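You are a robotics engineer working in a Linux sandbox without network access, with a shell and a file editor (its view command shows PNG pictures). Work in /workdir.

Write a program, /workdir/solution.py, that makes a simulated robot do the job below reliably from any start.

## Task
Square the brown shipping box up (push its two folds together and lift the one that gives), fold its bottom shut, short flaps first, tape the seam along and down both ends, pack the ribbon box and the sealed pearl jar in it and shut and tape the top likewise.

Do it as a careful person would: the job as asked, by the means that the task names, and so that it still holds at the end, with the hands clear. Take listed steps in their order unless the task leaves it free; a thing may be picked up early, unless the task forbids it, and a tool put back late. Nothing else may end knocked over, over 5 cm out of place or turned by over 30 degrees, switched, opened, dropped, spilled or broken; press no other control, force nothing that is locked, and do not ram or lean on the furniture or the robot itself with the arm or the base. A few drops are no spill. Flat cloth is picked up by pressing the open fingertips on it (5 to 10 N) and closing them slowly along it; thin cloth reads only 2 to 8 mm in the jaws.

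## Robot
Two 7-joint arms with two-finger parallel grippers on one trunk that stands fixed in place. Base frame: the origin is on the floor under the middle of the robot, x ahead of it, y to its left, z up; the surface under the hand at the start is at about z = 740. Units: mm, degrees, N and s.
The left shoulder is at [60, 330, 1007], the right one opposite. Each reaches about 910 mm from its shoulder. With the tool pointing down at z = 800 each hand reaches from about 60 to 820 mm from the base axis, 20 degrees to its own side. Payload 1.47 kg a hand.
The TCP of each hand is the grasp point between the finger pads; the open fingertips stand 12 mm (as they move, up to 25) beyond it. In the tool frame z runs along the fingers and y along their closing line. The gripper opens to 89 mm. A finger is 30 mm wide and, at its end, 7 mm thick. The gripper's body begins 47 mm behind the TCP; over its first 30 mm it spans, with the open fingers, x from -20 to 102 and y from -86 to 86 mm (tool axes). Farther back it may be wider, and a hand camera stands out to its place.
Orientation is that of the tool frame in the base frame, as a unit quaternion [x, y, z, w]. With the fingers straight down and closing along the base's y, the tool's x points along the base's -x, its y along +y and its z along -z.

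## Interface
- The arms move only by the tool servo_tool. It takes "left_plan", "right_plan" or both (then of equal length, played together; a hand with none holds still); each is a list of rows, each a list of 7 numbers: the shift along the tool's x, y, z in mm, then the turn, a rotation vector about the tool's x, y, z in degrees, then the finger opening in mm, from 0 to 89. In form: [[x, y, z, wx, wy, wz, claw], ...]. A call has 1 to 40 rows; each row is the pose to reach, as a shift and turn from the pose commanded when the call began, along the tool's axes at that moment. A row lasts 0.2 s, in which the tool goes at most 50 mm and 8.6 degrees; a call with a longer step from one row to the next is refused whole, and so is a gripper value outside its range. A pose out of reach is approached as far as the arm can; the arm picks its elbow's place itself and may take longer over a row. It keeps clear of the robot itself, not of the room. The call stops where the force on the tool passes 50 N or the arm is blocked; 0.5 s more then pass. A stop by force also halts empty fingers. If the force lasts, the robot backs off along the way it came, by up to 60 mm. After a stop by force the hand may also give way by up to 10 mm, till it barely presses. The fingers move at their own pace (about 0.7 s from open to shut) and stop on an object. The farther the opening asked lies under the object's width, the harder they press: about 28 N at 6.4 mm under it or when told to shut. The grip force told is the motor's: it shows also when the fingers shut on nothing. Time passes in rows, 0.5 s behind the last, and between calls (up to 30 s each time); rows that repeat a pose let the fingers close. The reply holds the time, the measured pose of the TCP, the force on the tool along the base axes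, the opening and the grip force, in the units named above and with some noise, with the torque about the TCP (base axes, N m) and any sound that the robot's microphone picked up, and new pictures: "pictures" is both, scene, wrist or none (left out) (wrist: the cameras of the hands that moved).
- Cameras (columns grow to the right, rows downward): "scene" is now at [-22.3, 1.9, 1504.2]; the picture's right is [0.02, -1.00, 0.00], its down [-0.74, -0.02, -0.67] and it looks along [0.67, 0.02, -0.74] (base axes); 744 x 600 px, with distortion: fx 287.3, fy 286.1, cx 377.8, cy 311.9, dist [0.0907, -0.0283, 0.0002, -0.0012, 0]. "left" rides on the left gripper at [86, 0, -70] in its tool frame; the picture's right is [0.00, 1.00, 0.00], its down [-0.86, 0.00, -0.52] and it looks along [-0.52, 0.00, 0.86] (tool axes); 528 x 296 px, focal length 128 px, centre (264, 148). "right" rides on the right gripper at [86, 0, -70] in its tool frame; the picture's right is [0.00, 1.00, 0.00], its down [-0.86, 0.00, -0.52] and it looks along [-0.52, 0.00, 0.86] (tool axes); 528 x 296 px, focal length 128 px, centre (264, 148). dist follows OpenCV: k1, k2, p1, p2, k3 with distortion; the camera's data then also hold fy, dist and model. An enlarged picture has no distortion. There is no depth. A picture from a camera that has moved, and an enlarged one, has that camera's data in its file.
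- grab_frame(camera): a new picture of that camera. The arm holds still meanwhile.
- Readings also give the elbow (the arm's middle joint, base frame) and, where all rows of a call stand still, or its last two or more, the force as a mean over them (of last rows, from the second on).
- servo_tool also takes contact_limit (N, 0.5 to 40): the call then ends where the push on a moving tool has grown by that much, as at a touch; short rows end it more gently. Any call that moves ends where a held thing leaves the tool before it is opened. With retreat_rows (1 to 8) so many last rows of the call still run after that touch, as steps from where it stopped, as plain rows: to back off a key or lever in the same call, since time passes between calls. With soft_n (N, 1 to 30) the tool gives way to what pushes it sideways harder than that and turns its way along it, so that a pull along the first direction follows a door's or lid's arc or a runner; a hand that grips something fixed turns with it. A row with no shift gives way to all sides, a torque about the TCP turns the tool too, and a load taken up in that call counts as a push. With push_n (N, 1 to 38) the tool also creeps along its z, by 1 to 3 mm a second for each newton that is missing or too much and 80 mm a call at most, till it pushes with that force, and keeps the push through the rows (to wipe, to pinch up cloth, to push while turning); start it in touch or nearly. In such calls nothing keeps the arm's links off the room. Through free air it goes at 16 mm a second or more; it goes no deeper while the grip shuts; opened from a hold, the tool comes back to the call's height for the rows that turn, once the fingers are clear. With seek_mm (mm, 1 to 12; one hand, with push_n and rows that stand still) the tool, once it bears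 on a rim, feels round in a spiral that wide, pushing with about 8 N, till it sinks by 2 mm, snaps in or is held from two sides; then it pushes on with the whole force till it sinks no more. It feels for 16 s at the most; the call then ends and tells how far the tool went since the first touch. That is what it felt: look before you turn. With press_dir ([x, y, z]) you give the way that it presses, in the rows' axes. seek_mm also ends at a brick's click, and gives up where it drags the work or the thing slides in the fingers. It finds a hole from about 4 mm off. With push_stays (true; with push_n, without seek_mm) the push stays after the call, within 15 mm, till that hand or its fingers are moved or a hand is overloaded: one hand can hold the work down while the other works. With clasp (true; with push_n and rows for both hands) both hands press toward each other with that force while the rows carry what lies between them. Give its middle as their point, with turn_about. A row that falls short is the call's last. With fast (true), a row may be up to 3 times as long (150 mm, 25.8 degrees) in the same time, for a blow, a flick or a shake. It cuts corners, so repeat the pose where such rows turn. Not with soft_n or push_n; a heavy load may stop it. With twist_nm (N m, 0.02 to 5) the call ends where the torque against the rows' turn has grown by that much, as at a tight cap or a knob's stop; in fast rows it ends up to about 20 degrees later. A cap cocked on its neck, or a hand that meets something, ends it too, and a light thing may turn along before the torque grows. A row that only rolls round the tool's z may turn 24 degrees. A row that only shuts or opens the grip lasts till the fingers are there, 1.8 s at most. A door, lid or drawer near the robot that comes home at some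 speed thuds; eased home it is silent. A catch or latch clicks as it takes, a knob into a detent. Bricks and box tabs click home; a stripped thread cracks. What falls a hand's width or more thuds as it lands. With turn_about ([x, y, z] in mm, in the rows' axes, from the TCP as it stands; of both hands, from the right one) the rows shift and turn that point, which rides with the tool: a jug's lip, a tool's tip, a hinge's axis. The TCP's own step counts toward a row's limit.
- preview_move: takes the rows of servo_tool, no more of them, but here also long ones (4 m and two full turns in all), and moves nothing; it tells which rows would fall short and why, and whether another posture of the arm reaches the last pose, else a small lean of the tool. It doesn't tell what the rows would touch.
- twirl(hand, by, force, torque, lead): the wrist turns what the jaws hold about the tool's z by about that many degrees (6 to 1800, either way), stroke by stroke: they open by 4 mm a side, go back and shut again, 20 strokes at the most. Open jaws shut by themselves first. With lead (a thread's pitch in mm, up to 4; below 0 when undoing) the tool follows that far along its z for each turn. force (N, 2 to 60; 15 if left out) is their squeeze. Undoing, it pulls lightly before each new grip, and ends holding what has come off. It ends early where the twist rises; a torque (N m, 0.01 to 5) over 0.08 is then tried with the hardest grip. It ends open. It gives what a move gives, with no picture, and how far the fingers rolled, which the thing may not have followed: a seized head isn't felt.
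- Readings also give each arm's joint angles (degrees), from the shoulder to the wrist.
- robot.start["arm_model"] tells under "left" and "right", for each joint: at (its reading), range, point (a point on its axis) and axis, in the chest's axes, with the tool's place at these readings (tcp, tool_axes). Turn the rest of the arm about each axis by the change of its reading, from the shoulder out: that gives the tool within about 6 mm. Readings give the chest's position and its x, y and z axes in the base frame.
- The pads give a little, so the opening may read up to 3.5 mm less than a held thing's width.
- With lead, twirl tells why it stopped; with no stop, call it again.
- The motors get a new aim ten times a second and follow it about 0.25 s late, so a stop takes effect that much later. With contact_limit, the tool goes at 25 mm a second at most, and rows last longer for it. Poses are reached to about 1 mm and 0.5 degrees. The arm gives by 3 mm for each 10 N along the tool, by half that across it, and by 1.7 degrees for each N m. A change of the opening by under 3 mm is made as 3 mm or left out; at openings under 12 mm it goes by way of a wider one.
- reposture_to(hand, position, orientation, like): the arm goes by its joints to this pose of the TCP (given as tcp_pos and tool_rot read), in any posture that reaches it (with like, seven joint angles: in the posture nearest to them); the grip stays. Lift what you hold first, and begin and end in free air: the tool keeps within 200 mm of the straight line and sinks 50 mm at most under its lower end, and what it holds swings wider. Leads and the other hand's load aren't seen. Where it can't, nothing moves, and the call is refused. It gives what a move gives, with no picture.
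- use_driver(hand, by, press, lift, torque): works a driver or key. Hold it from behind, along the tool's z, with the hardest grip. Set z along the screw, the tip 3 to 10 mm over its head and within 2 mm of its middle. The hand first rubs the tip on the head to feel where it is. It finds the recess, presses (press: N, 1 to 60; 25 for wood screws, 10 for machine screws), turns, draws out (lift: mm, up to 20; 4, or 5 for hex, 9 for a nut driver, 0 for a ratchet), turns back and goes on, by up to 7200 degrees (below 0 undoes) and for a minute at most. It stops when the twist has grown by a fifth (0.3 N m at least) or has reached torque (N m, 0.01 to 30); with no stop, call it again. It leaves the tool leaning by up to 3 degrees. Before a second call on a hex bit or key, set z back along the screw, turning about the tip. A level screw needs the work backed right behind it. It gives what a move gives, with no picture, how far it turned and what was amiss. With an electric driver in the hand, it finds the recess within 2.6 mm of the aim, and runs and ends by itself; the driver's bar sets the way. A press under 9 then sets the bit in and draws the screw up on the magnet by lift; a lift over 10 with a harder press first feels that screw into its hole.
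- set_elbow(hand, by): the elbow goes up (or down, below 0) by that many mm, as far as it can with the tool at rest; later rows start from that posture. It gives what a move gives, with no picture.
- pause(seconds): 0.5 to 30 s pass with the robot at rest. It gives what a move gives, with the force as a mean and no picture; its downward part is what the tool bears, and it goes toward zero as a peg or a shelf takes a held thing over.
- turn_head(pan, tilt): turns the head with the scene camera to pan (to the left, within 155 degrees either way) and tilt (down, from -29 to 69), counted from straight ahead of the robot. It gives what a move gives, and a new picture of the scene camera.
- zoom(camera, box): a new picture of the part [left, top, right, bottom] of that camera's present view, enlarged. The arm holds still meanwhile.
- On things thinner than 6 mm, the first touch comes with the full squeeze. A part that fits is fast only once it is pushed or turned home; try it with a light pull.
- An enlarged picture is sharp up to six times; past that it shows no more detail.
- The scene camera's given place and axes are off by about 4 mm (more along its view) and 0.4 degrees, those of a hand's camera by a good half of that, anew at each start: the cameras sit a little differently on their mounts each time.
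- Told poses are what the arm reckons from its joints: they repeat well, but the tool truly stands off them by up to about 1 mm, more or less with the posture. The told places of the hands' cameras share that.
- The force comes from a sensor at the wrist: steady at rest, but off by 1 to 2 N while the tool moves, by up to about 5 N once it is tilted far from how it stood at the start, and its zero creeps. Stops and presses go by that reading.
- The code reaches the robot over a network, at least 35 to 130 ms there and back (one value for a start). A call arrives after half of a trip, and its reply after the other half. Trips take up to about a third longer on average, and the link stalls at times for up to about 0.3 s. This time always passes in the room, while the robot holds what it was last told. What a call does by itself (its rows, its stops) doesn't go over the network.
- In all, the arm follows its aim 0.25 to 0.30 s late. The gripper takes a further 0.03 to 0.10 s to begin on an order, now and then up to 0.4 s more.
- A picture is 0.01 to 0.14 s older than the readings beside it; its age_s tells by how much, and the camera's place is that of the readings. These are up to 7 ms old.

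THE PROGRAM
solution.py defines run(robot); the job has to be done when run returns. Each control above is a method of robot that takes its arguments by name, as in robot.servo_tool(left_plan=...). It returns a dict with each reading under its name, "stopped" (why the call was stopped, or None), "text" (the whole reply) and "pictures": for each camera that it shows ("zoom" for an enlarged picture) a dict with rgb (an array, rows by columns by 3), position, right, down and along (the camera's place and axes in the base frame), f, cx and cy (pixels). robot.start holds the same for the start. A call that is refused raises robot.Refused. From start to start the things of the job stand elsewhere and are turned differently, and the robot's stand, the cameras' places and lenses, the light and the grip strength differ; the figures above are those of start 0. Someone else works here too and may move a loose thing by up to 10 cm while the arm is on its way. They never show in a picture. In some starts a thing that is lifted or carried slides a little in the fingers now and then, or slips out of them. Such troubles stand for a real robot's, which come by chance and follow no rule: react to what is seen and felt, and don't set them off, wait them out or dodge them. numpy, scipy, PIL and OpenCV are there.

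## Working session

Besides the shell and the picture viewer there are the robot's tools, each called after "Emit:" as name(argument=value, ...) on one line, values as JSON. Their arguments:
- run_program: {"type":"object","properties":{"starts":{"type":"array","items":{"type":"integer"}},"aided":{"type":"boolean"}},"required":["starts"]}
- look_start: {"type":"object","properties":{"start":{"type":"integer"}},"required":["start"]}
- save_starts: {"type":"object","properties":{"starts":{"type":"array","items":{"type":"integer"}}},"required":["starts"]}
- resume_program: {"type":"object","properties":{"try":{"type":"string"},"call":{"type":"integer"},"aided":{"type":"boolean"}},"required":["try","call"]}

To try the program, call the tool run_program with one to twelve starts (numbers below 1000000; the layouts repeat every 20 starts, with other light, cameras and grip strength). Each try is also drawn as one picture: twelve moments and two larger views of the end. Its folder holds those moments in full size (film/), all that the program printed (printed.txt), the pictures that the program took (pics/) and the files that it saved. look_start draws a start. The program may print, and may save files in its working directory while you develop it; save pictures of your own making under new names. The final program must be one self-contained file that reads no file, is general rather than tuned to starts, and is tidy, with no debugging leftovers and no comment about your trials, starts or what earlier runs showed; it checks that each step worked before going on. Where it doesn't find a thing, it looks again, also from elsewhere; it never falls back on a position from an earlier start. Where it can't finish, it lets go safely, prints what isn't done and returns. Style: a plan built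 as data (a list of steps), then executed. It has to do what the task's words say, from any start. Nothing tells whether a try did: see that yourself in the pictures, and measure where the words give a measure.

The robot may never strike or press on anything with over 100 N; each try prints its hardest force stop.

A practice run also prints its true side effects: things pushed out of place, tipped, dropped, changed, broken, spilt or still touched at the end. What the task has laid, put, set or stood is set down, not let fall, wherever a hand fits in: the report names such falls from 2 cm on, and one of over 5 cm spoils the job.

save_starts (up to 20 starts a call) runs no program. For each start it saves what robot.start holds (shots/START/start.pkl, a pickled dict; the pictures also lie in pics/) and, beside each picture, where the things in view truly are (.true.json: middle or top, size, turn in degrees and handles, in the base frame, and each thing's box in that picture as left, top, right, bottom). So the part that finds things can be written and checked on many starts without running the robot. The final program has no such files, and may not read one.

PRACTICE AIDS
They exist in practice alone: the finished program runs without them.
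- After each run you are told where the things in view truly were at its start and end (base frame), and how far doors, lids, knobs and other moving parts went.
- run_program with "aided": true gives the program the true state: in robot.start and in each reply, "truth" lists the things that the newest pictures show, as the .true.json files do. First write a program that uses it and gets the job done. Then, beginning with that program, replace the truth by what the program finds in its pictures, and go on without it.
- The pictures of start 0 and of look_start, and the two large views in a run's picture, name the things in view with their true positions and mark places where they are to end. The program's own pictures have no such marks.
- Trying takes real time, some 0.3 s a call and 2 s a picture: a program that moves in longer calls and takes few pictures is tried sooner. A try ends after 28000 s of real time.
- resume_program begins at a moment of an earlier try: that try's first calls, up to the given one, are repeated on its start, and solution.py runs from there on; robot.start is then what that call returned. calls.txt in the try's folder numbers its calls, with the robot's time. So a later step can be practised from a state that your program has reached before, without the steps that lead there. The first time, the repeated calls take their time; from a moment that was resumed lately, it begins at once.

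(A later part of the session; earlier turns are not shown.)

```bash
cd /workdir && cat src/geo.py src/rig.py src/bench.py src/x5.py src/build.sh
```

```text
"""Square a flat shipping box up, shut and tape its bottom, pack two wares in it, and shut and tape its top.

PLAN, at the end, lists the steps. Each step looks before it acts and checks its outcome; one that fails is begun again.
Units are mm, degrees and N; poses are 4 x 4 matrices in the base frame.
"""
from contextlib import suppress

import cv2
import numpy as np
from scipy.optimize import minimize
from scipy.spatial.transform import Rotation as Rot

X, Y, UP = np.eye(3)
SIDES = {"left": 1, "right": -1}


class Failed(Exception):
    """A step did not work."""


# ---------------------------------------------------------------- geometry

def vec(*values):
    return np.array(values, float)


def unit(v):
    return v / np.linalg.norm(v)


def cs(deg):
    return np.cos(np.radians(deg)), np.sin(np.radians(deg))


def turn(axis, deg):
    return Rot.from_rotvec(axis * np.radians(deg)).as_matrix()


def pose(p=(0, 0, 0), R=np.eye(3)):
    T = np.eye(4)
    T[:3, :3], T[:3, 3] = R, p
    return T


def spot(x, y, z, yaw):
    return pose((x, y, z), turn(UP, yaw))


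def yaw_of(T):
    return np.degrees(np.arctan2(T[1, 0], T[0, 0]))


def carry(T, points):
    return np.asarray(points, float) @ T[:3, :3].T + T[:3, 3]


def shifted(T, d):
    return pose(T[:3, 3] + d, T[:3, :3])


def blend(A, B, k):
    w = Rot.from_matrix(A[:3, :3].T @ B[:3, :3]).as_rotvec()
    return pose(A[:3, 3] + k * (B[:3, 3] - A[:3, 3]), A[:3, :3] @ Rot.from_rotvec(k * w).as_matrix())


def gap(A, B):
    """Distance and angle between two poses."""
    return np.linalg.norm(A[:3, 3] - B[:3, 3]), np.degrees(Rot.from_matrix(A[:3, :3].T @ B[:3, :3]).magnitude())


def aim(z, camera):
    """Tool axes with the fingers along z and the camera's side toward `camera`."""
    z = unit(z)
    y = unit(np.cross(z, camera))
    return np.column_stack([np.cross(y, z), y, z])


def leaning(toward, deg, camera):
    """Tool axes with the fingers pointing down and `deg` toward a level direction."""
    c, s = cs(deg)
    return aim(toward * s - UP * c, camera)


def unwound(A, B):
    """The way between two poses of a hand that points down, on which its camera never faces the robot."""
    return [A, pose((A[:3, 3] + B[:3, 3]) / 2, aim(-UP, vec(*cs((yaw_of(A) + yaw_of(B)) / 2), 0))), B]


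def placed(R, local, point):
    """The pose with axes R whose own point `local` lies at `point`."""
    return pose(point - R @ local, R)


def within(T, poses):
    """Both hands' poses, given in the frame T, in the base frame."""
    return {side: T @ P for side, P in poses.items()}


# ---------------------------------------------------------------- the arms

TIP = vec(15, 6, 24.4)          # corner of the shut fingers, in the tool frame
PARK = {"left": pose((380, 400, 1130), aim(-UP, X)), "right": pose((380, -330, 1130), aim(-UP, X))}
PARK_JOINTS = {"left": [-3, -27, -7, 117, -4, 90, -9], "right": [0, -28, 0, 118, 0, 90, 0]}
SHOULDER, WRIST = vec(60, 330, 1007), vec(0, 0, -220)      # the left shoulder; the wrist in the tool frame


class Rig:
    """Moves the two hands through poses given in the base frame."""

    def __init__(self, robot):
        self.robot = robot
        self.reply = robot.start
        self.aimed = {side: self.at(side) for side in SIDES}
        self.claw = {side: 89.0 for side in SIDES}
        self.heard = ""
        self.confirm = lambda: None

    def at(self, side):
        return pose(self.reply[side + "_tcp_pos"], Rot.from_quat(self.reply[side + "_tool_rot"]).as_matrix())

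    def force(self, side):
        return vec(*self.reply[side + "_ft_force"])

    def width(self, side):
        return self.reply[side + "_gripper_width"]

    def holds(self, side, width):
        return abs(self.width(side) - width) < 7 and self.reply[side + "_grasp_force"] > 4

    def elbow_swing(self):
        """How far the left elbow stands beside the upright plane through its shoulder and wrist."""
        return (self.reply["left_elbow"] - SHOULDER) @ unit(np.cross(UP, carry(self.at("left"), WRIST) - SHOULDER))

    def call(self, name, **arguments):
        try:
            reply = getattr(self.robot, name)(**arguments)
        except self.robot.Refused as refusal:
            raise Failed(f"{name} was refused: {refusal}") from refusal
        if "left_tcp_pos" in reply:
            self.reply = reply
        self.heard += "".join(line for line in reply["text"].splitlines() if line.startswith("heard"))
        return reply

    def rows(self, way, mm, deg, hold, claw=None):
        """Cut a way, which is one {side: pose} or a list of them, into even steps."""
        way = [way] if isinstance(way, dict) else way
        self.claw.update(claw or {})
        last = {side: self.aimed[side] for side in SIDES if side in (claw or {}) or any(side in w for w in way)}
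        rows = []
        for poses in way:
            ahead = {**last, **poses}
            count = max(1, *(int(np.ceil(max(np.divide(gap(last[s], ahead[s]), (mm, deg))))) for s in last))
            rows += [{s: blend(last[s], ahead[s], (k + 1) / count) for s in last} for k in range(count)]
            last = ahead
        return rows + [last] * hold

    def play(self, rows, **options):
        """Gives why the rows were stopped, or None."""
        for first in range(0, len(rows), 40):
            part, plans = rows[first:first + 40], {}
            for side in rows[0]:
                steps = [np.linalg.inv(self.aimed[side]) @ row[side] for row in part]
                plans[side + "_plan"] = [[*S[:3, 3].tolist(), *Rot.from_matrix(S[:3, :3]).as_rotvec(degrees=True).tolist(),
                                          float(self.claw[side])] for S in steps]
            stopped = self.call("servo_tool", **plans, **options)["stopped"]
            self.aimed.update({side: self.at(side) for side in SIDES} if stopped else part[-1])
            if stopped:
                return stopped
        return None

    def work(self, way, mm=8.0, deg=5.0, hold=2, claw=None):
        """Move in touch with something: the arms' give stays in the aim."""
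        if stopped := self.play(self.rows(way, mm, deg, hold, claw)):
            raise Failed(stopped)

    def go(self, way, mm=30.0, deg=7.0, hold=1, claw=None):
        """Move through free air. The left arm goes in short calls and keeps its elbow up, off the wall and off the right arm."""
        rows = self.rows(way, mm, deg, hold, claw)
        for part in np.array_split(rows, 1 + len(rows) // 6 * ("left" in rows[0])):
            if stopped := self.play(part):
                raise Failed(stopped)
            if "left" in rows[0] and abs(self.elbow_swing()) > 70:
                self.call("set_elbow", hand="left", by=150)
        for side in rows[0]:
            short = np.any(np.greater(gap(self.aimed[side], self.at(side)), (20, 6)))
            self.aimed[side] = self.at(side)
            if short:
                raise Failed(f"the {side} hand fell short of its place")

    def approach(self, way):
        """Bring shut fingers near the box, and make sure that it is still where it was seen."""
        self.go(way, claw=dict.fromkeys(SIDES, 0))
        self.confirm()

    def feel(self, way, force=2.0, mm=2.0):
        """Move slowly until something is touched; tells whether it was."""
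        return bool(self.play(self.rows(way, mm, 2.0, 0), contact_limit=force))

    def grip(self, side, opening):
        self.work({}, hold=3, claw={side: opening})

    def offset(self, **shifts):
        return {side: shifted(self.aimed[side], d) for side, d in shifts.items()}

    def park(self):
        """Raise the hands, take them out of the camera's view and give the arms their usual posture."""
        if max(gap(self.at(side), PARK[side])[0] for side in SIDES) > 20:
            self.work({side: shifted(T, UP * max(0, 1050 - T[2, 3])) for side, T in self.aimed.items()}, 30, 7, 0)
            self.aimed = {side: self.at(side) for side in SIDES}
            self.work(PARK, 30, 7, 1)
        for side in SIDES:
            if np.abs(vec(*self.reply[side + "_joint angles"]) - PARK_JOINTS[side]).max() > 20:
                self.reposture(side)
            self.aimed[side] = self.at(side)

    def reposture(self, side):
        self.call("reposture_to", hand=side, position=PARK[side][:3, 3].tolist(),
                  orientation=Rot.from_matrix(PARK[side][:3, :3]).as_quat().tolist(), like=PARK_JOINTS[side])
        self.aimed[side] = self.at(side)


# ---------------------------------------------------------------- making room
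# A footprint is a set of points on the table; its clearance is their least distance from anything in the way.

def patch(x, y):
    return block(*(np.linspace(a, b, int((b - a) / 12) + 2) for a, b in (x, y)), [0])


FLAT = patch((-131, 131), (-171, 171))
PUSH_LANE = patch((-33, 33), (-330, 262))
ROLL_LANE = patch((-168, 168), (-78, 78))
OPEN_BOX = patch((-108, 108), (-136, 136))
FINGER_ROOM = np.vstack([patch((-15, 15), (-50, -35)), patch((-15, 15), (35, 50))])
CAMERA_ROOM = patch((-60, 105), (-25, 25))
HAND_ROOM = np.vstack([patch((-30, 30), (-82, 82)), CAMERA_ROOM])
YARD = np.vstack([drum(0, 0, 165, [0]), HAND_ROOM + 135 * X])
FOOTPRINTS = {"tape gun": np.vstack([drum(-104, 60, 54, [0]), block((12,), (-13, 50), [0]), block((-296,), (20, 42), [0]), block((-170,), (-3,), [0])]),
              "ribbon box": block((-50, 50), (-24, 24), [0]), "pearl jar": drum(0, 0, 27, [0])}


def cells(points):
    index = np.rint((points[..., :2] - AREA[0, 0, :2]) / CELL).astype(int)
    return np.clip(index, 0, np.array(AREA.shape[:2]) - 1)


def covered(*solids):
    mask = np.zeros(AREA.shape[:2], np.uint8)
    for solid in solids:
        cv2.fillConvexPoly(mask, cv2.convexHull(cells(solid)[:, ::-1].astype(np.int32)), 1)
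    return mask > 0


def morph(mask, operation, size):
    return cv2.morphologyEx(mask.astype(np.uint8), operation, np.ones((size, size), np.uint8)) > 0


def distances(taken):
    """How far each cell lies outside what is taken; inside it, that is below 0."""
    outside, inside = (cv2.distanceTransform(mask.astype(np.uint8), cv2.DIST_L2, 5).clip(0, 200) for mask in (~taken, taken))
    return (outside - inside) * CELL


def clearance(room, footprint, T):
    return room[tuple(cells(carry(T, footprint)).T)].min()


class Bench:
    """The table: its near edge, what is fixed on it, and where the loose things lie."""

    def __init__(self, view, things):
        self.things = things
        self.edge, bare, pale = chart(view)
        solids = [carry(T, solid) for name, T in things.items() for solids in THINGS[name]["parts"].values() for solid in solids]
        solids += [carry(T, FOOTPRINTS[name] + (TABLE + z - T[2, 3]) * UP) for name, T in things.items() if name in FOOTPRINTS for z in (0, 30, 60)]
        known = morph(view.level(view.outline(solids), AREA) > 0, cv2.MORPH_DILATE, 5)
        other = ~bare & ~known & (AREA[..., 0] > self.edge + 15)
        other |= pale & morph(other, cv2.MORPH_CLOSE, 11)       # white paper among print; elsewhere it is a sheen on the table
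        self.fixed = morph(morph(other, cv2.MORPH_CLOSE, 3), cv2.MORPH_OPEN, 3)
        beyond = (AREA[..., 0] < 540) & (AREA[..., 1] > 480)    # the left wall runs on where the picture ends
        self.fixed[beyond] = (beyond & (self.fixed[np.abs(AREA[:, 0, 0] - 620) < 120].mean(0) > 0.5))[beyond]
        ahead = self.fixed & (np.abs(AREA[..., 1] - 100) < 200) & (AREA[..., 0] > self.edge + 200)
        self.foot = AREA[ahead][:, 0].min(initial=AREA[-1, 0, 0])
        self.view, self.printed = view, morph(view.colours["brown"] > -0.5, cv2.MORPH_DILATE, 5)

    def unprinted(self, view):
        """A later view of the head camera, in which the boxes printed on the leaflet do not count as card."""
        behind = view.outline([block((self.foot - 5, 3000), (-1500, 1500), [TABLE])]) > 0
        view.colours["card"][behind] = (view.colours["brown"] * self.view.level(~self.printed, view.rays()))[behind]
        return view

    def loose(self, without):
        return covered(*(carry(self.things[name], FOOTPRINTS[name]) for name in self.things if name in FOOTPRINTS and name not in without))

    def site(self, stance, y):
        """Where the box stands to be taped: the gun has to pass between it and the leaflet, and the arm before it."""
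        x = np.clip(self.foot - (185 if stance == INVERTED else 220), self.edge + 115, 445)
        return spot(x, y, TABLE, -np.clip((425 - x) / 4, 0, 13))

    def yard(self, box):
        """The roomiest place left of the standing box, and the room all round."""
        room = distances(self.fixed | self.loose(("tape gun",)) | covered(carry(box, patch((-108, 108), (-78, 78)))))
        places = [pose(point) for point in block(max(420, self.edge + 160) + vec(0, 20, 40), np.arange(box[1, 3] + 160, 560, 10), [TABLE])]
        return max(places, key=lambda T: min(clearance(room, YARD, T), 40)), room

    def grasp(self, name, W, box=None, without=()):
        """The ware's frame, turned for the roomiest grasp, and how much room the box and the loose things leave the hand."""
        fixed, low = distances(self.fixed), distances(self.loose((name, *without)))
        tall = distances(covered(*([] if box is None else [carry(box, OPEN_BOX)])))
        outward = np.degrees(np.arctan2(W[1, 3] + 330, W[0, 3] - 60))
        twists = np.arange(-105, 106, 15) if name == "pearl jar" else (yaw_of(W) - outward) % 180 - vec(0, 180)
        options = []
        for twist in twists[np.abs(twists) < 125]:
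            frame = spot(*W[:3, 3], outward + twist)
            hand = frame @ pose(WARES[name]["grip"][:3, 3])
            room = min(clearance(low, FINGER_ROOM, hand) + 5, clearance(tall, HAND_ROOM, hand), 25)
            options.append((min(room, clearance(fixed, HAND_ROOM, hand)), -abs(twist), len(options), frame, room))
        return max(options)[-2:]

    def slide(self, room, goal):
        """A free way for the flat box to the goal, as a list of frames, or None."""
        start = self.things["flat box"]
        least = min(10, clearance(room, FLAT, start))
        for dx, dy in sorted(block(range(-100, 61, 20), range(-80, 81, 20), [0])[:, :2].tolist(), key=np.linalg.norm):
            way = [shifted(blend(start, goal, k), vec(dx, dy, 0) * min(1, 3 * k, 3 - 3 * k)) for k in np.linspace(0, 1, 13)]
            if all(clearance(room, FLAT, F) >= least and F[0, 3] > min(start[0, 3], self.edge + 90) - 1 for F in way):
                return way
        return None

    def layout(self, without, moves):
        """The flat box's way, the line of the push and the standing box's y, with those wares set aside; or None.

        The more moves have been made already, the rather the flat box stays where it is.
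        """
        room, start = distances(self.fixed | self.loose(without)), self.things["flat box"]
        sites = {}
        for y in range(0, 141, 20):
            hands = [self.grasp(name, self.things[name], self.site(UPRIGHT, y), (*without, *list(WARES)[:k]))[1]
                     for k, name in enumerate(WARES) if name not in without]
            free = min(*(clearance(room, ROLL_LANE, self.site(stance, y)) for stance in (INVERTED, UPRIGHT)), *hands, 25)
            if free >= 10:
                sites[y] = 4 * free - abs(y - 60) / 4
        options = []
        frames = [spot(x, y, TABLE, yaw) for x in np.arange(max(340, self.edge + 100), 521, 15) for y in range(-30, 211, 15) for yaw in range(-15, 16, 5)]
        for F in frames + [start] * bool(abs(yaw_of(start)) < 18 and start[0, 3] > self.edge + 90):
            flat, needed = clearance(room, FLAT, F) + 5, 10 if F is start and moves > 1 else 12
            cost = (gap(F, start)[0] + abs(F[0, 3] - 430) + abs(F[1, 3] - 120)) / 10 + abs(yaw_of(F)) + (25 + 15 * moves) * (F is not start)
            for line in range(-40, 41, 20) if flat >= needed else ():
                free = min(flat, clearance(room, PUSH_LANE + line * X, F), 30)
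                if free >= needed and carry(F, block([line], (-190, 190), [0]))[:, 0].min() > self.edge + 35:
                    options.append((cost + abs(line) / 3 - 4 * free, len(options), F, line))
        for _, _, F, line in sorted(options)[:60]:
            tube = F @ pose((0, -100, 0))
            ys = [y for y in sites if all(clearance(room, ROLL_LANE, blend(tube, self.site(INVERTED, y), k)) >= 10 for k in (0.3, 0.5, 0.7))]
            if ys and (way := [] if F is start else self.slide(room, F)) is not None:
                return way, line, max(ys, key=sites.get)
        return None

    def lay_by(self, name, way, line, y):
        """The nearest place for a ware that is out of the way of all the work."""
        F = way[-1] if way else self.things["flat box"]
        needed = [carry(T, FLAT) for T in (*way, F, self.things["flat box"])] + [carry(F, PUSH_LANE + line * X), carry(self.site(UPRIGHT, y), 1.7 * OPEN_BOX)]
        room = distances(self.fixed | self.loose((name,)) | covered(*needed) | (AREA[..., 0] < self.edge))
        places = AREA[(AREA[..., 0] < 650) & (AREA[..., 1] < y - 100) & (AREA[..., 1] > -450)]
        worth = np.minimum(room[tuple(cells(places).T)], 85) - np.linalg.norm(places - self.things[name][:3, 3], axis=1) / 20
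        return places[np.argmax(worth)]
def drop_test(job):
    rig = job.rig
    rng = np.random.default_rng(int(rig.reply["t"] * 1000))
    job.tidy_gun(); job.look_at_box(); B, top = job.box, job.top
    job.gun_astray = True
    G = job.reach("left", "tape gun", lambda G: G @ GUN_GRIP, 54)
    gun = Gun(rig, job.eyes)
    rig.work([{"left": gun.on_nose(G, angle)} for angle in range(6, 61, 6)], 12)
    a = shifted(gun.on_nose(G, 60), 90 * UP)
    b = shifted(gun.taping(B, -LONG / 2 + rng.uniform(0, 140), top + rng.uniform(-55, 40), rng.choice([5, 5, 52])), 190 * B[:3, 1])
    k = rng.choice([0, 0.3, 0.6, 1, 1])
    rig.go([{"left": a}, {"left": blend(a, b, k)}], 25, 7)
    rig.grip("left", 45); rig.grip("left", 60)
    note("dropped at", k)
    rig.park()
for _n in ("push_gun", "swing_gun", "tip_gun", "flip_gun"):
    def _w(*a, _f=globals()[_n], _n=_n):
        note("  >>", _n); _f(*a)
    globals()[_n] = _w
PLAN[3:] = [("drop", drop_test), ("tidy", Job.tidy_gun)] * 4
TRIES = 3
#!/bin/bash
# build.sh            -> final program
# build.sh dev 'STEPS=3' [state.pkl] -> with dev hooks
cd /workdir/src; cat geo.py rig.py eyes.py acts.py bench.py job.py > /workdir/solution.py
if [ "$1" = dev ]; then cat hooks.py >> /workdir/solution.py; echo "$2" >> /workdir/solution.py
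  if [ -n "$3" ]; then python3 -c "import sys,zlib,base64; print('RESUME =',repr(base64.b64encode(zlib.compress(open(sys.argv[1],'rb').read())).decode()))" /workdir/$3 >> /workdir/solution.py; fi
fi
python3 -m py_compile /workdir/solution.py && echo ok
```

```bash
cd /workdir && cat src/eyes.py; cat src/hooks.py; cat dev/lg.sh
```

```text
# ---------------------------------------------------------------- pictures

TABLE = 740.0


def block(x, y, z):
    return np.array([(i, j, k) for i in x for j in y for k in z], float)


def drum(x, y, radius, heights):
    return np.array([(x + radius * cs(a)[0], y + radius * cs(a)[1], z) for a in range(0, 360, 12) for z in heights])


def ramp(values, middle, width):
    return np.clip((values - middle) / width + 0.5, 0, 1)


class View:
    """A picture with its camera. For each colour it tells what speaks for it (1) and against it (-1) at each pixel."""

    def __init__(self, picture, mount=np.eye(4), table=None):
        self.camera = pose(picture["position"], np.column_stack([picture[axis] for axis in ("right", "down", "along")])) @ mount
        self.f, self.centre = picture["f"], vec(picture["cx"], picture["cy"])
        rgb = cv2.GaussianBlur(picture["rgb"].astype(np.float32), (0, 0), 0.8)
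        logs, burnt = np.log(rgb + 4), (rgb[..., :2].max(2) > 248) & (rgb[..., 1] > 228)
        tint = np.dstack([logs[..., 0] - logs[..., 1], logs[..., 2] - logs[..., 1], logs.mean(2)])
        self.shape = tint.shape[:2]
        self.table = self.table_tint(tint, burnt) if table is None else table
        cool = rgb[..., 2] > rgb[..., 0] + 3        # what is overexposed is mint if it is cool, else the table
        tint[burnt & cool, 0] -= 0.07
        tint[burnt & ~cool, :2] = self.table[:2]
        red, blue, light = (tint - self.table).transpose(2, 0, 1)
        self.light, self.red, warm = light, red, red - blue
        brown, crimson, black = ramp(warm, 0.18, 0.12), ramp(red + np.minimum(blue, 0), 0.36, 0.16), ramp(-light, 0.75, 0.3)
        black = cv2.morphologyEx((black * (1 - brown)).astype(np.float32), cv2.MORPH_OPEN, cv2.getStructuringElement(cv2.MORPH_ELLIPSE, (13, 13)))
        orange = ramp(warm, 0.62, 0.15) * (1 - crimson)
        mint, navy = ramp(-red, 0.09, 0.05) * (blue < 0.25), ramp(blue, 0.22, 0.1) * (red < -0.05) * (light < -0.2)
        bare = (1 - brown) * ramp(warm, -0.09, 0.03) * (red > -0.08) * (light > -1.1)
        self.colours = {"table": bare, "pale": ramp(-warm, 0.04, 0.02), "card": brown * (1 - orange) * (1 - crimson) - bare, "brown": 2 * brown - 1,
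                        "roll": orange + crimson - bare, "red": 2 * crimson - 1, "steel": -orange - crimson, "black": 2 * black - 1,
                        "mint": np.maximum(mint, navy) - bare, "navy": 2 * navy - 1, "green": mint}

    def table_tint(self, tint, burnt):
        points = block(np.arange(300, 580, 10), np.arange(-400, 520, 10), [TABLE])[None]
        patch = self.level(tint, points)[self.level(~burnt, points) > 0.99]
        return np.median(patch[patch[:, 2] >= np.median(patch[:, 2])], axis=0)

    def pixels(self, points):
        local = (points - self.camera[:3, 3]) @ self.camera[:3, :3]
        return self.centre + self.f * local[..., :2] / np.maximum(local[..., 2:], 5)

    def rays(self):
        """A far point on the line of sight of each pixel."""
        grid = np.dstack(np.indices(self.shape)[::-1])
        return carry(self.camera, 1000 * np.dstack([(grid - self.centre) / self.f, np.ones(self.shape)]))

    def level(self, image, points):
        """The image's values at a grid of points."""
        return cv2.remap(image.astype(np.float32), self.pixels(points).astype(np.float32), None, cv2.INTER_LINEAR)

    def outline(self, solids):
        mask = np.zeros(self.shape, np.uint8)
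        for solid in solids:
            corners = np.round(16 * np.clip(self.pixels(solid), -4000, 4000)).astype(np.int32)
            cv2.fillConvexPoly(mask, cv2.convexHull(corners), 1, shift=4)
        return mask

    def match(self, parts):
        """How far the picture bears out parts, given as {colour: convex solids}: pixels for less those against, and all.

        Steel looks too much like the table to count, but it hides the other parts.
        """
        total = np.zeros(2)
        for colour, solids in parts.items():
            mask = self.outline(solids)
            if "steel" in parts and colour != "steel":
                mask = cv2.subtract(mask, self.outline(parts["steel"]))
            total += vec(cv2.mean(self.colours[colour], mask)[0], colour != "steel") * cv2.countNonZero(mask)
        return total

    def fit(self, model, start, steps):
        """The model's values that match best near `start`, and the share of its outline that agrees."""
        best = climb(lambda values: self.match(model(values))[0], start, steps)
        agreeing, area = self.match(model(best))
        return best, agreeing / max(area, 1)


def climb(score, start, steps):
    best = vec(*start)
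    for size in (1, 0.3):
        simplex = np.vstack([best, best + size * np.diag(steps)])
        best = minimize(lambda values: -score(values), best, method="Nelder-Mead",
                        options=dict(initial_simplex=simplex, xatol=0.15, fatol=np.inf, maxfev=70 * len(best))).x
    return best


FINGERS = [block((-15, 15), (-6.5, 6.5), (-8, 23)), block((-9, 9), (-13, 13), (-8, 16))]
AROUND_FINGERS = [block((-21, 21), (-16, 16), (8, 33))]


def finger_offset(view, hand):
    """How far from their expected place the shut fingers show, across the line of sight (mm)."""
    def score(values):
        T = shifted(hand, view.camera[:3, :2] @ values)
        fingers = [carry(T, solid) for solid in FINGERS]
        return 2 * view.match({"black": fingers})[0] - view.match({"black": fingers + [carry(T, AROUND_FINGERS[0])]})[0]

    grid = block(range(-30, 31, 5), range(-30, 31, 5), [0])[:, :2]
    return climb(score, max(grid, key=score), (3, 3))


def mount_error(sightings):
    """The camera's true pose in its told frame, from (point, offset at which it shows), both in that frame."""
    spread = vec(4, 4, 6, *np.radians([0.4] * 3))
    rows, offsets = [], []
    for point, offset in sightings:
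        across = np.column_stack([np.eye(2), -point[:2] / point[2]])
        rows.append(across @ np.hstack([-np.eye(3), np.cross(np.eye(3), point)]) * spread)
        offsets.append(offset)
    A, b = np.vstack(rows), np.concatenate(offsets)
    error = np.linalg.solve(A.T @ A + 0.5 * np.eye(6), A.T @ b)
    return pose(error[:3] * spread[:3], Rot.from_rotvec(error[3:] * spread[3:]).as_matrix()), np.abs(A @ error - b).max()


# ---------------------------------------------------------------- finding things
# Each is first spotted by a patch of colour (`mark` in its frame, `size` wide, at `height`), then its outline is fitted.

ROLL_MIDDLE = vec(-104, 60, 0)
HUB, ROLL = drum(*ROLL_MIDDLE[:2], 35.5, [25]), drum(*ROLL_MIDDLE[:2], 53, (-24, 24))
BAR = block((-294, -166), (21, 41), (-14, 14))
PLATE = vec((3, -8, -29), (3, 0, -29), (-78, 73, -29), (-182, 75, -29), (-182, 18, -29))
HUB_SIDE, PLATE_SIDE = {"red": [HUB, BAR], "roll": [ROLL]}, {"red": [HUB - 50 * UP, BAR], "roll": [ROLL], "steel": [PLATE]}
THINGS = {
    "flat box": dict(colour="card", mark=(0, 0, 5), size=220, height=5, turns=range(-90, 90, 10), least=0.75,
                     parts={"card": [block((-131, 131), (-171, 171), (2, 7))]}),
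    "tape gun": dict(colour="red", mark=(-104, 60, 25), size=60, height=54, turns=range(-180, 180, 6), least=0.6, parts=HUB_SIDE),
    "ribbon box": dict(colour="green", mark=(0, 0, 48), size=50, height=48, turns=range(-90, 90, 10), least=0.6,
                       parts={"mint": [block((-50, 50), (-24, 24), (0, 48))]}),
    "pearl jar": dict(colour="navy", mark=(0, 0, 62), size=40, height=62, turns=[0], least=0.4,
                      parts={"navy": [drum(0, 0, 25, (56, 62))]}),
}
ON_ROLL, FLIPPED = turn(Y, -21.3) @ turn(X, -90), turn(X, 180)
FALLEN_GUN = [dict(colour="roll", mark=ROLL_MIDDLE, size=60, height=height, turns=range(-180, 180, 8), least=0.5, parts=parts, axes=axes)
              for axes, height, parts in ((np.eye(3), 29, HUB_SIDE), (ON_ROLL, 53, HUB_SIDE), (ON_ROLL, 53, PLATE_SIDE), (FLIPPED, 27, PLATE_SIDE))]
CELL = 5
AREA = block(range(100, 900, CELL), range(-600, 700, CELL), [TABLE]).reshape(800 // CELL, -1, 3)


def parts_at(parts, T):
    return {colour: [carry(T, solid) for solid in solids] for colour, solids in parts.items()}


def candidates(view, thing, where):
    """The thing's frames that fit well in the part `where` of AREA, each after the number of pixels that speak for it."""
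    cells = thing["size"] // CELL | 1
    patch = cv2.blur(view.level(view.colours[thing["colour"]], AREA + thing["height"] * UP), (cells, cells))
    x, y, _ = AREA[np.unravel_index(np.argmax(np.where(where, patch, -2)), patch.shape)]
    rest = placed(thing.get("axes", np.eye(3)), thing["mark"], thing["height"] * UP)

    def frame(values):
        return spot(*values[:2], TABLE, values[2]) @ rest

    def model(values):
        return parts_at(thing["parts"], frame(values))

    def score(values):
        return view.match(model(values))[0]

    starts = sorted(block(x + vec(-20, 0, 20), y + vec(-20, 0, 20), thing["turns"]), key=score)[-2:]
    fits = [view.fit(model, start, (8, 8, 5)) for start in starts]
    return [(score(values), frame(values)) for values, share in fits if share >= thing["least"]]


def find(view, name, where):
    """The thing's frame, or None."""
    found = [fit for thing in (FALLEN_GUN if name == "fallen gun" else [THINGS[name]]) for fit in candidates(view, thing, where)]
    _, T = max(found, key=lambda fit: fit[0], default=(0, None))
    return short_panel_left(view, T) if found and name == "flat box" else T


def short_panel_left(view, F):
    """The flat box's frame, turned so that the slits between its upper flaps lie left of the middle."""
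    def slit(y):
        strips = carry(F, block([*range(-120, -70, 4), *range(74, 124, 4)], np.arange(y - 9, y + 10), [8])).reshape(-1, 19, 3)
        return np.ptp(view.level(view.light, strips), axis=1).mean()

    return F if slit(30) > slit(-30) else F @ spot(0, 0, 0, 180)


# ---------------------------------------------------------------- the standing box

LONG, SHORT, FLAP, CARD = 204.0, 144.0, 70.0, 3.5
LYING, INVERTED, UPRIGHT = 104.0, 131.0, 64.0       # height of the walls' middle in each stance
RIM = 64.0                                          # from the walls' middle to the shut flaps' face


def box_solids(stance, sealed, skew, flaps):
    """The box in its frame; flaps are the near, far, left and right upper ones' angles."""
    half, slant = vec(LONG + 1, SHORT + 1) / 2, np.tan(np.radians(skew))
    if stance == LYING:
        tube = block((-RIM if sealed else -INVERTED, INVERTED), (-half[1], half[1]), (0, LONG + CARD))
        return [tube + np.outer(tube[:, 2] - LYING, slant * Y)]
    top = stance + RIM
    rim = block((-1, 1), (-1, 1), [0])[[0, 1, 3, 2]] * vec(*half, 0)
    solids = [np.vstack([rim[[k - 1, k]] + z * UP for z in (3 * sealed, top - 7)]) for k in range(4)] + [rim + 3 * UP] * sealed
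    for outward, angle in zip((-X, X, Y, -Y), flaps):
        hinge, width, drop = (LONG / 2, SHORT - 11, 6) if outward[0] else (SHORT / 2, LONG - 10, 2)
        axes = np.column_stack([outward, np.cross(UP, outward), UP]) @ turn(Y, -angle)
        solids.append(carry(pose(hinge * outward + (top - drop) * UP, axes),
                            block((-CARD / 2, CARD / 2), (-width / 2, width / 2), (0, FLAP - 1))))
    return [solid + np.outer(solid[:, 1], slant * X) for solid in solids]


def find_box(view, guess, stance, sealed, flaps):
    """The box's frame and flap angles, with how well they match; or None."""
    def model(values):
        return parts_at({"card": box_solids(stance, sealed, values[3], values[4:])}, spot(*values[:2], TABLE, values[2]))

    def rough(values):
        return model([*values, 0, *flaps])

    def score(values):
        return view.match(model(values))[0] - np.abs(values[3:] - usual) @ vec(5, 3, 3, 3, 3)

    starts = [(*(guess[:2, 3] + shift[:2]), yaw_of(guess)) for shift in block(*[range(-120, 121, 30)] * 2, [0])]
    values, _ = view.fit(rough, max(starts, key=lambda values: view.match(rough(values))[0]), (15, 15, 8))
    usual = vec(0, *flaps)
    values = vec(*values, *usual)
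    for _ in range(2):
        values = climb(score, values, (5, 5, 3, 4, 15, 15, 15, 15))
    outline = view.outline(model(values)["card"])
    rim = cv2.dilate(outline, np.ones((15, 15), np.uint8)) - outline
    inside, outside = view.colours["card"][outline > 0], view.colours["card"][rim > 0]
    if (inside > 0.5).mean() < 0.3 or (inside < -0.5).mean() > 0.06 or (outside > 0.5).mean() > 0.25:
        return None
    return score(values) - 15 * np.linalg.norm(values[:2] - guess[:2, 3]), spot(*values[:2], TABLE, values[2]), values[3], values[4:]


def tape_contrast(view, B, top):
    """How much redder or glossier than the card beside it the seam shows, at its palest place from the near wall to the far end."""
    path = np.vstack([block([-LONG / 2 - 2], [0], top - np.arange(16, 41, 6)), block(range(-90, 91, 10), [0], [top])])

    def across(ys):
        return view.level(view.red + 0.25 * view.light, carry(B, path[:, None] + np.outer(ys, Y))).mean(1)

    return (np.minimum(across((-12, -9, -6)), across((6, 9, 12))) - across((-44, -40, -36, 36, 40, 44))).min()


def chart(view):
    """The x of the table's near edge, the cells of AREA that look like the bare table, and those that are paler."""
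    light = view.level(view.light, AREA)
    profile = np.median(light[:, np.abs(AREA[0, :, 1] - 50) < 350], axis=1)
    edge = AREA[np.argmax((profile[4:] - profile[:-4])[:50]) + 3, 0, 0]
    lines = cv2.morphologyEx(view.light.astype(np.float32), cv2.MORPH_BLACKHAT, np.ones((7, 7), np.uint8))
    return edge, view.level(view.colours["table"] * (lines < 0.08), AREA) > 0.6, view.level(view.colours["pale"], AREA) > 0.4


class Eyes:
    """Takes the pictures."""

    def __init__(self, rig):
        self.rig, self.mount, self.tables, self.head = rig, np.eye(4), {}, None

    def view(self, camera, picture, mount):
        view = View(picture, mount, self.tables.get(camera))
        self.tables.setdefault(camera, view.table)
        return view

    def turn(self, pan=3):
        self.head = self.rig.call("turn_head", pan=pan, tilt=52)["pictures"]["scene"]

    def zoom(self, points):
        """The head camera's view, enlarged round these points."""
        head, size = self.head, vec(*self.head["rgb"].shape[1::-1])
        local = (points - head["position"]) @ np.column_stack([head[axis] for axis in ("right", "down", "along")])
        slopes = local[:, :2] / local[:, 2:]
        pixels = vec(head["cx"], head["cy"]) + head["f"] * slopes * (1 + head["dist"][0] * (slopes ** 2).sum(1, keepdims=True))
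        half = size * min(0.5, (np.ptp(pixels, axis=0) / size).max() / 2)
        middle = np.clip((pixels.min(0) + pixels.max(0)) / 2, half, size - half)
        reply = self.rig.call("zoom", camera="scene", box=[int(edge) for edge in (*(middle - half), *(middle + half))])
        return self.view("scene", reply["pictures"]["zoom"], self.mount)

    def wide(self):
        return self.zoom(np.vstack([block((190,), (-420, 500), [TABLE]), block((820,), (-520, 620), [TABLE])]))

    def wrist(self, side):
        return self.view(side, self.rig.call("grab_frame", camera=side)["pictures"][side], np.eye(4))

    def calibrate(self):
        """Find how the head camera truly sits, from where it sees the fingertips."""
        self.mount, sightings = np.eye(4), []
        for x, y, z in ((430, 120, 850), (310, 75, 1000)):
            self.rig.go({side: placed(leaning(-sign * Y, 35, X), (0, 0, TIP[2]), vec(x, 50 + sign * y, z)) for side, sign in SIDES.items()},
                        hold=3, claw=dict.fromkeys(SIDES, 0))
            view = self.zoom(block((x - 60, x + 60), (-20 - y, 120 + y), [z]))
            for side in SIDES:
                hand = self.rig.at(side)
                sightings.append((carry(np.linalg.inv(view.camera) @ hand, (0, 0, 15)), finger_offset(view, hand)))
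        self.rig.park()
        self.mount, misfit = mount_error(sightings)
        if misfit > 2:
            raise Failed("the fingertips were not seen clearly")


# ================================================================ DEV HOOKS
import pickle, traceback
STEPS, TRIES, VERBOSE, FIRST, PATCH = 99, 1, False, None, {}
DEV = {"n": 0, "truth": {}, "rig": None, "log": []}


def note(*a, loud=True):
    line = " ".join(str(x) for x in a).replace("np.float64", "")
    open("log.txt", "a").write(f"{DEV['n']:4d} {line}\n")
    if loud and VERBOSE:
        print(line)


def r1(v):
    return np.round(np.asarray(v, float), 1).tolist()


_call = Rig.call
def call(self, name, **kw):
    r = _call(self, name, **kw); DEV["n"] += 1; DEV["rig"] = self
    if r.get("pictures") and r.get("truth"):
        DEV["truth"] = {t["name"].replace("brown shipping box", "box"): t for t in r["truth"]}
    where = [f.name + ":" + str(f.lineno) for f in traceback.extract_stack()[:-1] if "solution" in f.filename and f.name not in ("play", "work", "go", "run", "feel", "call", "wrapped")][-2:]
    heard = "".join(l for l in r["text"].splitlines() if l.startswith("heard"))
    if name == "servo_tool":
        note("   ", where[-1] if where else "", *(f"{s[0]}{np.round(self.at(s)[:3, 3]).astype(int).tolist()} F{r1(self.force(s))} w{self.width(s):.1f}" for s in SIDES if s + "_plan" in kw or np.abs(self.force(s)).max() > 5),
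             "J4=%d" % r["left_joint angles"][3] if r["left_joint angles"][3] > 172 else "", "E=%d" % r["left_elbow"][1] if r["left_elbow"][1] > 400 else "", r["stopped"] or "", heard, "|", *(np.round(r[s + "_joint angles"]).astype(int).tolist() + ["e"] + np.round(r[s + "_elbow"]).astype(int).tolist() for s in SIDES if s + "_plan" in kw), loud=False)
    else:
        note("   ", name, kw.get("camera", ""), where, heard, ("E=%d" % r["left_elbow"][1], round(self.elbow_swing()), np.round(r["left_joint angles"]).astype(int).tolist(), r["stopped"]) if name == "set_elbow" else "", loud=False)
    return r
Rig.call = call


def true_box():
    T = DEV["truth"]
    def mid(side):
        for k, f in ((f"box {side} wall", "centre"), (f"box {side} bottom flap", "pivot"), (f"box {side} top flap", "pivot")):
            if k in T:
                return vec(*T[k][f])
        return vec(*T["box"]["centre"]) if side == "front" and "box" in T else None
    L, R, F, K = (mid(s) for s in ("left", "right", "front", "back"))
    c = (L + R) / 2 if L is not None and R is not None else (F + K) / 2 if F is not None and K is not None else None
    flaps = " ".join("".join(w[0] for w in k.split()[1:]) + f"={t['now']:.0f}" for k, t in sorted(T.items()) if k.startswith("box") and "now" in t and abs(t["now"]) > 3 and k not in ("box back wall", "box right wall"))
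    return None if c is None else r1(c), T.get("box inside", {}).get("yaw"), flaps


def truth_of(name):
    T = DEV["truth"]
    if name == "flat box" and "box inside" in T:
        t = T["box inside"]; u = vec(*cs(t["yaw"]), 0); O = vec(*t["top"][:2], 740) + 55 * np.cross(UP, u)
        return spot(*(O + 70 * u), t["yaw"] + 90)
    t = T.get({"tape gun": "red tape gun", "fallen gun": "red tape gun", "pearl jar": "sealed pearl jar"}.get(name, name))
    return t and (spot(*t["centre"][:2], 769, t["yaw"]) @ pose((142, -50.5, 0)) if name == "tape gun" else spot(*t["centre"][:2], 740, t["yaw"]))


_find = find
def find(view, name, where):
    T, G = _find(view, name, where), truth_of(name)
    if name == "fallen gun":
        t = DEV["truth"].get("red tape gun")
        note("  fallen", None if T is None else (r1(carry(T, (-142, 50.5, 0))), round(yaw_of(T)), round(T[2, 2])), "true", t and (t["centre"], t["yaw"]))
        return T
    note("  find", name, None if T is None else (r1(T[:2, 3]), round(yaw_of(T))), "" if T is None or G is None else ("err", r1((T - G)[:2, 3]), round((yaw_of(T) - yaw_of(G) + 90) % 180 - 90, 1)), loud=False)
    return T


_find_box = find_box
def find_box(view, guess, stance, sealed, flaps):
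    r = _find_box(view, guess, stance, sealed, flaps)
    note("  box", stance, r and (round(r[0]), r1(r[1][:2, 3]), round(yaw_of(r[1]), 1), round(r[2], 1), np.round(r[3]).tolist()), "true", *true_box(), loud=False)
    return r


_check = Gun.check_grip
def check_grip(self):
    try:
        _check(self)
    finally:
        note("  slip", r1(self.slip), "seen", r1(self.seen), "grip", self.rig.reply["left_grasp_force"], self.width)
Gun.check_grip = check_grip


_layout = Bench.layout
def layout(self, without, inertia):
    r = _layout(self, without, inertia)
    note("  layout", self.edge, self.foot, without, r and ((r1(r[0][-1][:2, 3]), round(yaw_of(r[0][-1]))) if r[0] else "stay", r[1:]))
    return r
Bench.layout = layout


def pack_bench(b):
    d = dict(b.__dict__); v = d["view"]
    d["view"] = dict(camera=v.camera, f=v.f, centre=v.centre, shape=v.shape)
    return d


def unpack_bench(d):
    b = Bench.__new__(Bench); b.__dict__.update(d)
    if d:
        b.view = View.__new__(View); b.view.__dict__.update(d["view"])
    return b


_tc = tape_contrast
def tape_contrast(view, B, top):
    r = _tc(view, B, top); note("  tape contrast", round(float(r), 2)); return r


def state(job):
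    return {k: v for k, v in job.__dict__.items() if k not in ("rig", "eyes", "bench", "put_down")}, job.bench and pack_bench(job.bench), {k: v for k, v in job.eyes.__dict__.items() if k != "rig"}


RESUME = None
_run = run
def run(robot):
    global ATTEMPTS
    ATTEMPTS = TRIES
    first, saved = 0, None
    if RESUME:
        first, DEV["n"], saved = pickle.loads(__import__("zlib").decompress(__import__("base64").b64decode(RESUME)))
        first = FIRST or first; saved[0].update(PATCH)
    def wrap(k, title, step):
        def wrapped(job, *a):
            if saved and k == first and job.bench is None:
                job.__dict__.update(saved[0]); job.bench = unpack_bench(saved[1] or {}); job.eyes.__dict__.update(saved[2])
                job.rig.claw = {s: float(np.clip(job.rig.width(s), 0, 89)) * (job.rig.reply[s + "_grasp_force"] < 10) for s in SIDES}
            s = state(job); s[2]["head"] = s[2]["head"] and {**s[2]["head"], "rgb": np.zeros(s[2]["head"]["rgb"].shape, np.uint8)}
            pickle.dump((k, DEV["n"], s), open(f"state_{k:02d}_{DEV['n']:03d}.pkl", "wb"))
            note(f"== {k} {title} t={job.rig.reply['t']:.0f}")
            try:
                step(job, *a)
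            except Failed as e:
                note("!! FAILED", e, [(f.name, f.lineno) for f in traceback.extract_tb(e.__traceback__)][1:]); raise
        return wrapped
    PLAN[:] = [(title, wrap(k, title, step), *a) for k, (title, step, *a) in enumerate(PLAN)][first:STEPS]
    try:
        _run(robot)
    except Exception as e:
        print("CRASH", repr(e)[:200], [(f.name, f.lineno) for f in traceback.extract_tb(e.__traceback__)][1:])
#!/bin/bash
# lg.sh RUN_startN [from to [j]]: summary of log, or all lines with call numbers in range (j: with joints)
f=/workdir/runs/$1/log.txt
if [ -z "$2" ]; then grep -v "^ *[0-9]* \{5\}\|  find " $f | cut -c1-200; else awk -v a=$2 -v b=$3 '$1>=a && $1<=b' $f | sed "s/stopped in row \([0-9]*\) ([a-z]* hand): the force on the tool changed.*got/TOUCH/; s/, /,/g; s/  */ /g; s/,'e',/ e /g" | if [ -z "$4" ]; then sed 's/|.*//'; else sed 's/F\[[^]]*\] w[0-9.]*//g'; fi | cut -c1-190; fi
```

```bash
cd /workdir && dev/lg.sh 061_start12 | tail -40; dev/lg.sh 061_start12 100 125
```

```text
 162   >> push_gun
 172   fallen ([268.3, 216.4, 769.0], -17, 1) true ([268.0, 214.0, 769.0], -16.0)
 172   >> push_gun
 179 !! FAILED the gun does not come back to its place [('tidy_gun', 1377)]
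 181 == 4 tidy t=394
 182   fallen ([267.5, 216.2, 769.0], -17, 1) true ([268.0, 214.0, 769.0], -16.0)
 182   >> push_gun
 192   fallen ([267.6, 216.3, 769.0], -17, 1) true ([268.0, 214.0, 769.0], -16.0)
 192   >> push_gun
 203   fallen ([267.5, 216.3, 769.0], -17, 1) true ([268.0, 214.0, 769.0], -16.0)
 203   >> push_gun
 213   fallen ([268.6, 215.9, 769.0], -17, 1) true ([268.0, 214.0, 769.0], -16.0)
 213   >> push_gun
 223   fallen ([268.5, 216.0, 769.0], -17, 1) true ([268.0, 214.0, 769.0], -16.0)
 223   >> push_gun
 233   fallen ([268.6, 215.8, 769.0], -17, 1) true ([268.0, 214.0, 769.0], -16.0)
 233   >> push_gun
 243   fallen ([267.6, 216.2, 769.0], -17, 1) true ([268.0, 214.0, 769.0], -16.0)
 243   >> push_gun
 253   fallen ([267.6, 216.0, 769.0], -17, 1) true ([268.0, 214.0, 769.0], -16.0)
 253   >> push_gun
 260 !! FAILED the gun does not come back to its place [('tidy_gun', 1377)]
 262 == 4 tidy t=594
 263   fallen ([267.6, 216.2, 769.0], -17, 1) true ([268.0, 214.0, 769.0], -16.0)
 263   >> push_gun
 274   fallen ([267.6, 216.0, 769.0], -17, 1) true ([268.0, 214.0, 769.0], -16.0)
 274   >> push_gun
 284   fallen ([268.5, 215.7, 769.0], -17, 1) true ([268.0, 214.0, 769.0], -16.0)
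 284   >> push_gun
 294   fallen ([268.4, 215.7, 769.0], -17, 1) true ([268.0, 214.0, 769.0], -16.0)
 294   >> push_gun
 304   fallen ([268.4, 215.6, 769.0], -17, 1) true ([268.0, 214.0, 769.0], -16.0)
 304   >> push_gun
 314   fallen ([267.7, 215.8, 769.0], -17, 1) true ([268.0, 214.0, 769.0], -16.0)
 314   >> push_gun
 324   fallen ([267.6, 215.8, 769.0], -17, 1) true ([268.0, 214.0, 769.0], -16.0)
 324   >> push_gun
 334   fallen ([267.6, 215.7, 769.0], -17, 1) true ([268.0, 214.0, 769.0], -16.0)
 334   >> push_gun
 341 !! FAILED the gun does not come back to its place [('tidy_gun', 1377)]
 100 park:208 l[449,257,1050] F[-0.6,0.4,-0.5] w60.0 r[379,-330,1130] F[-0.3,0.3,0.0] w0.0 
 101 park:210 l[381,401,1130] F[0.0,0.1,-0.3] w60.0 r[381,-329,1130] F[-0.1,0.1,0.0] w0.0 
 101 == 4 tidy t=194
 102 zoom scene ['tidy_gun:1357','zoom:501'] 
 102 fallen ([268.5,216.5,769.0],-17,1) true ([268.0,215.0,769.0],-16.0)
 102 >> push_gun
 103 push_gun:932 l[339,287,1060] F[-0.1,0.2,0.0] w0.0 
 104 push_gun:932 l[314,220,963] F[-0.3,0.5,-0.2] w0.0 
 105 push_gun:932 l[315,219,879] F[0.1,0.4,0.1] w0.0 
 106 push_gun:933 l[315,220,825] F[0.2,0.2,-0.1] w0.0 TOUCH 
 107 push_gun:935 l[315,220,824] F[-1.1,0.9,4.7] w0.0 
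 108 push_gun:936 l[476,356,822] F[0.4,0.3,-0.3] w0.0 
 109 push_gun:937 l[476,355,922] F[-0.1,0.5,-0.7] w0.0 
 110 park:208 l[475,355,1050] F[0.1,0.2,-0.5] w0.0 r[381,-329,1130] F[-0.1,0.3,0.1] w0.0 
 111 park:210 l[381,400,1130] F[0.2,0.3,-0.7] w0.0 r[380,-330,1130] F[-0.1,0.2,0.2] w0.0 
 112 zoom scene ['tidy_gun:1357','zoom:501'] 
 112 fallen ([268.4,216.5,769.0],-17,1) true ([268.0,215.0,769.0],-16.0)
 112 >> push_gun
 113 push_gun:932 l[338,286,1060] F[0.2,0.2,-0.2] w0.0 
 114 push_gun:932 l[313,220,964] F[0.1,0.5,-0.1] w0.0 
 115 push_gun:932 l[313,220,879] F[0.3,0.2,0.1] w0.0 
 116 push_gun:933 l[314,219,825] F[-0.1,0.2,-0.2] w0.0 TOUCH 
 117 push_gun:935 l[314,219,825] F[-1.5,0.6,5.0] w0.0 
 118 push_gun:936 l[474,355,824] F[0.1,-0.1,-0.3] w0.0 
 119 push_gun:937 l[474,355,924] F[0.1,0.6,-0.1] w0.0 
 120 park:208 l[474,354,1050] F[-0.1,0.0,-0.5] w0.0 r[380,-330,1130] F[-0.1,0.1,0.4] w0.0 
 121 park:210 l[380,400,1130] F[0.2,0.5,-0.4] w0.0 r[380,-330,1130] F[0.1,0.3,0.2] w0.0 
 122 zoom scene ['tidy_gun:1357','zoom:501'] 
 122 fallen ([268.5,216.5,769.0],-17,1) true ([268.0,215.0,769.0],-16.0)
 122 >> push_gun
 123 push_gun:932 l[339,286,1062] F[0.0,0.1,0.0] w0.0 
 124 push_gun:932 l[313,219,964] F[0.3,0.2,-0.2] w0.0 
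 125 push_gun:932 l[313,219,880] F[0.5,0.5,-0.3] w0.0 
```

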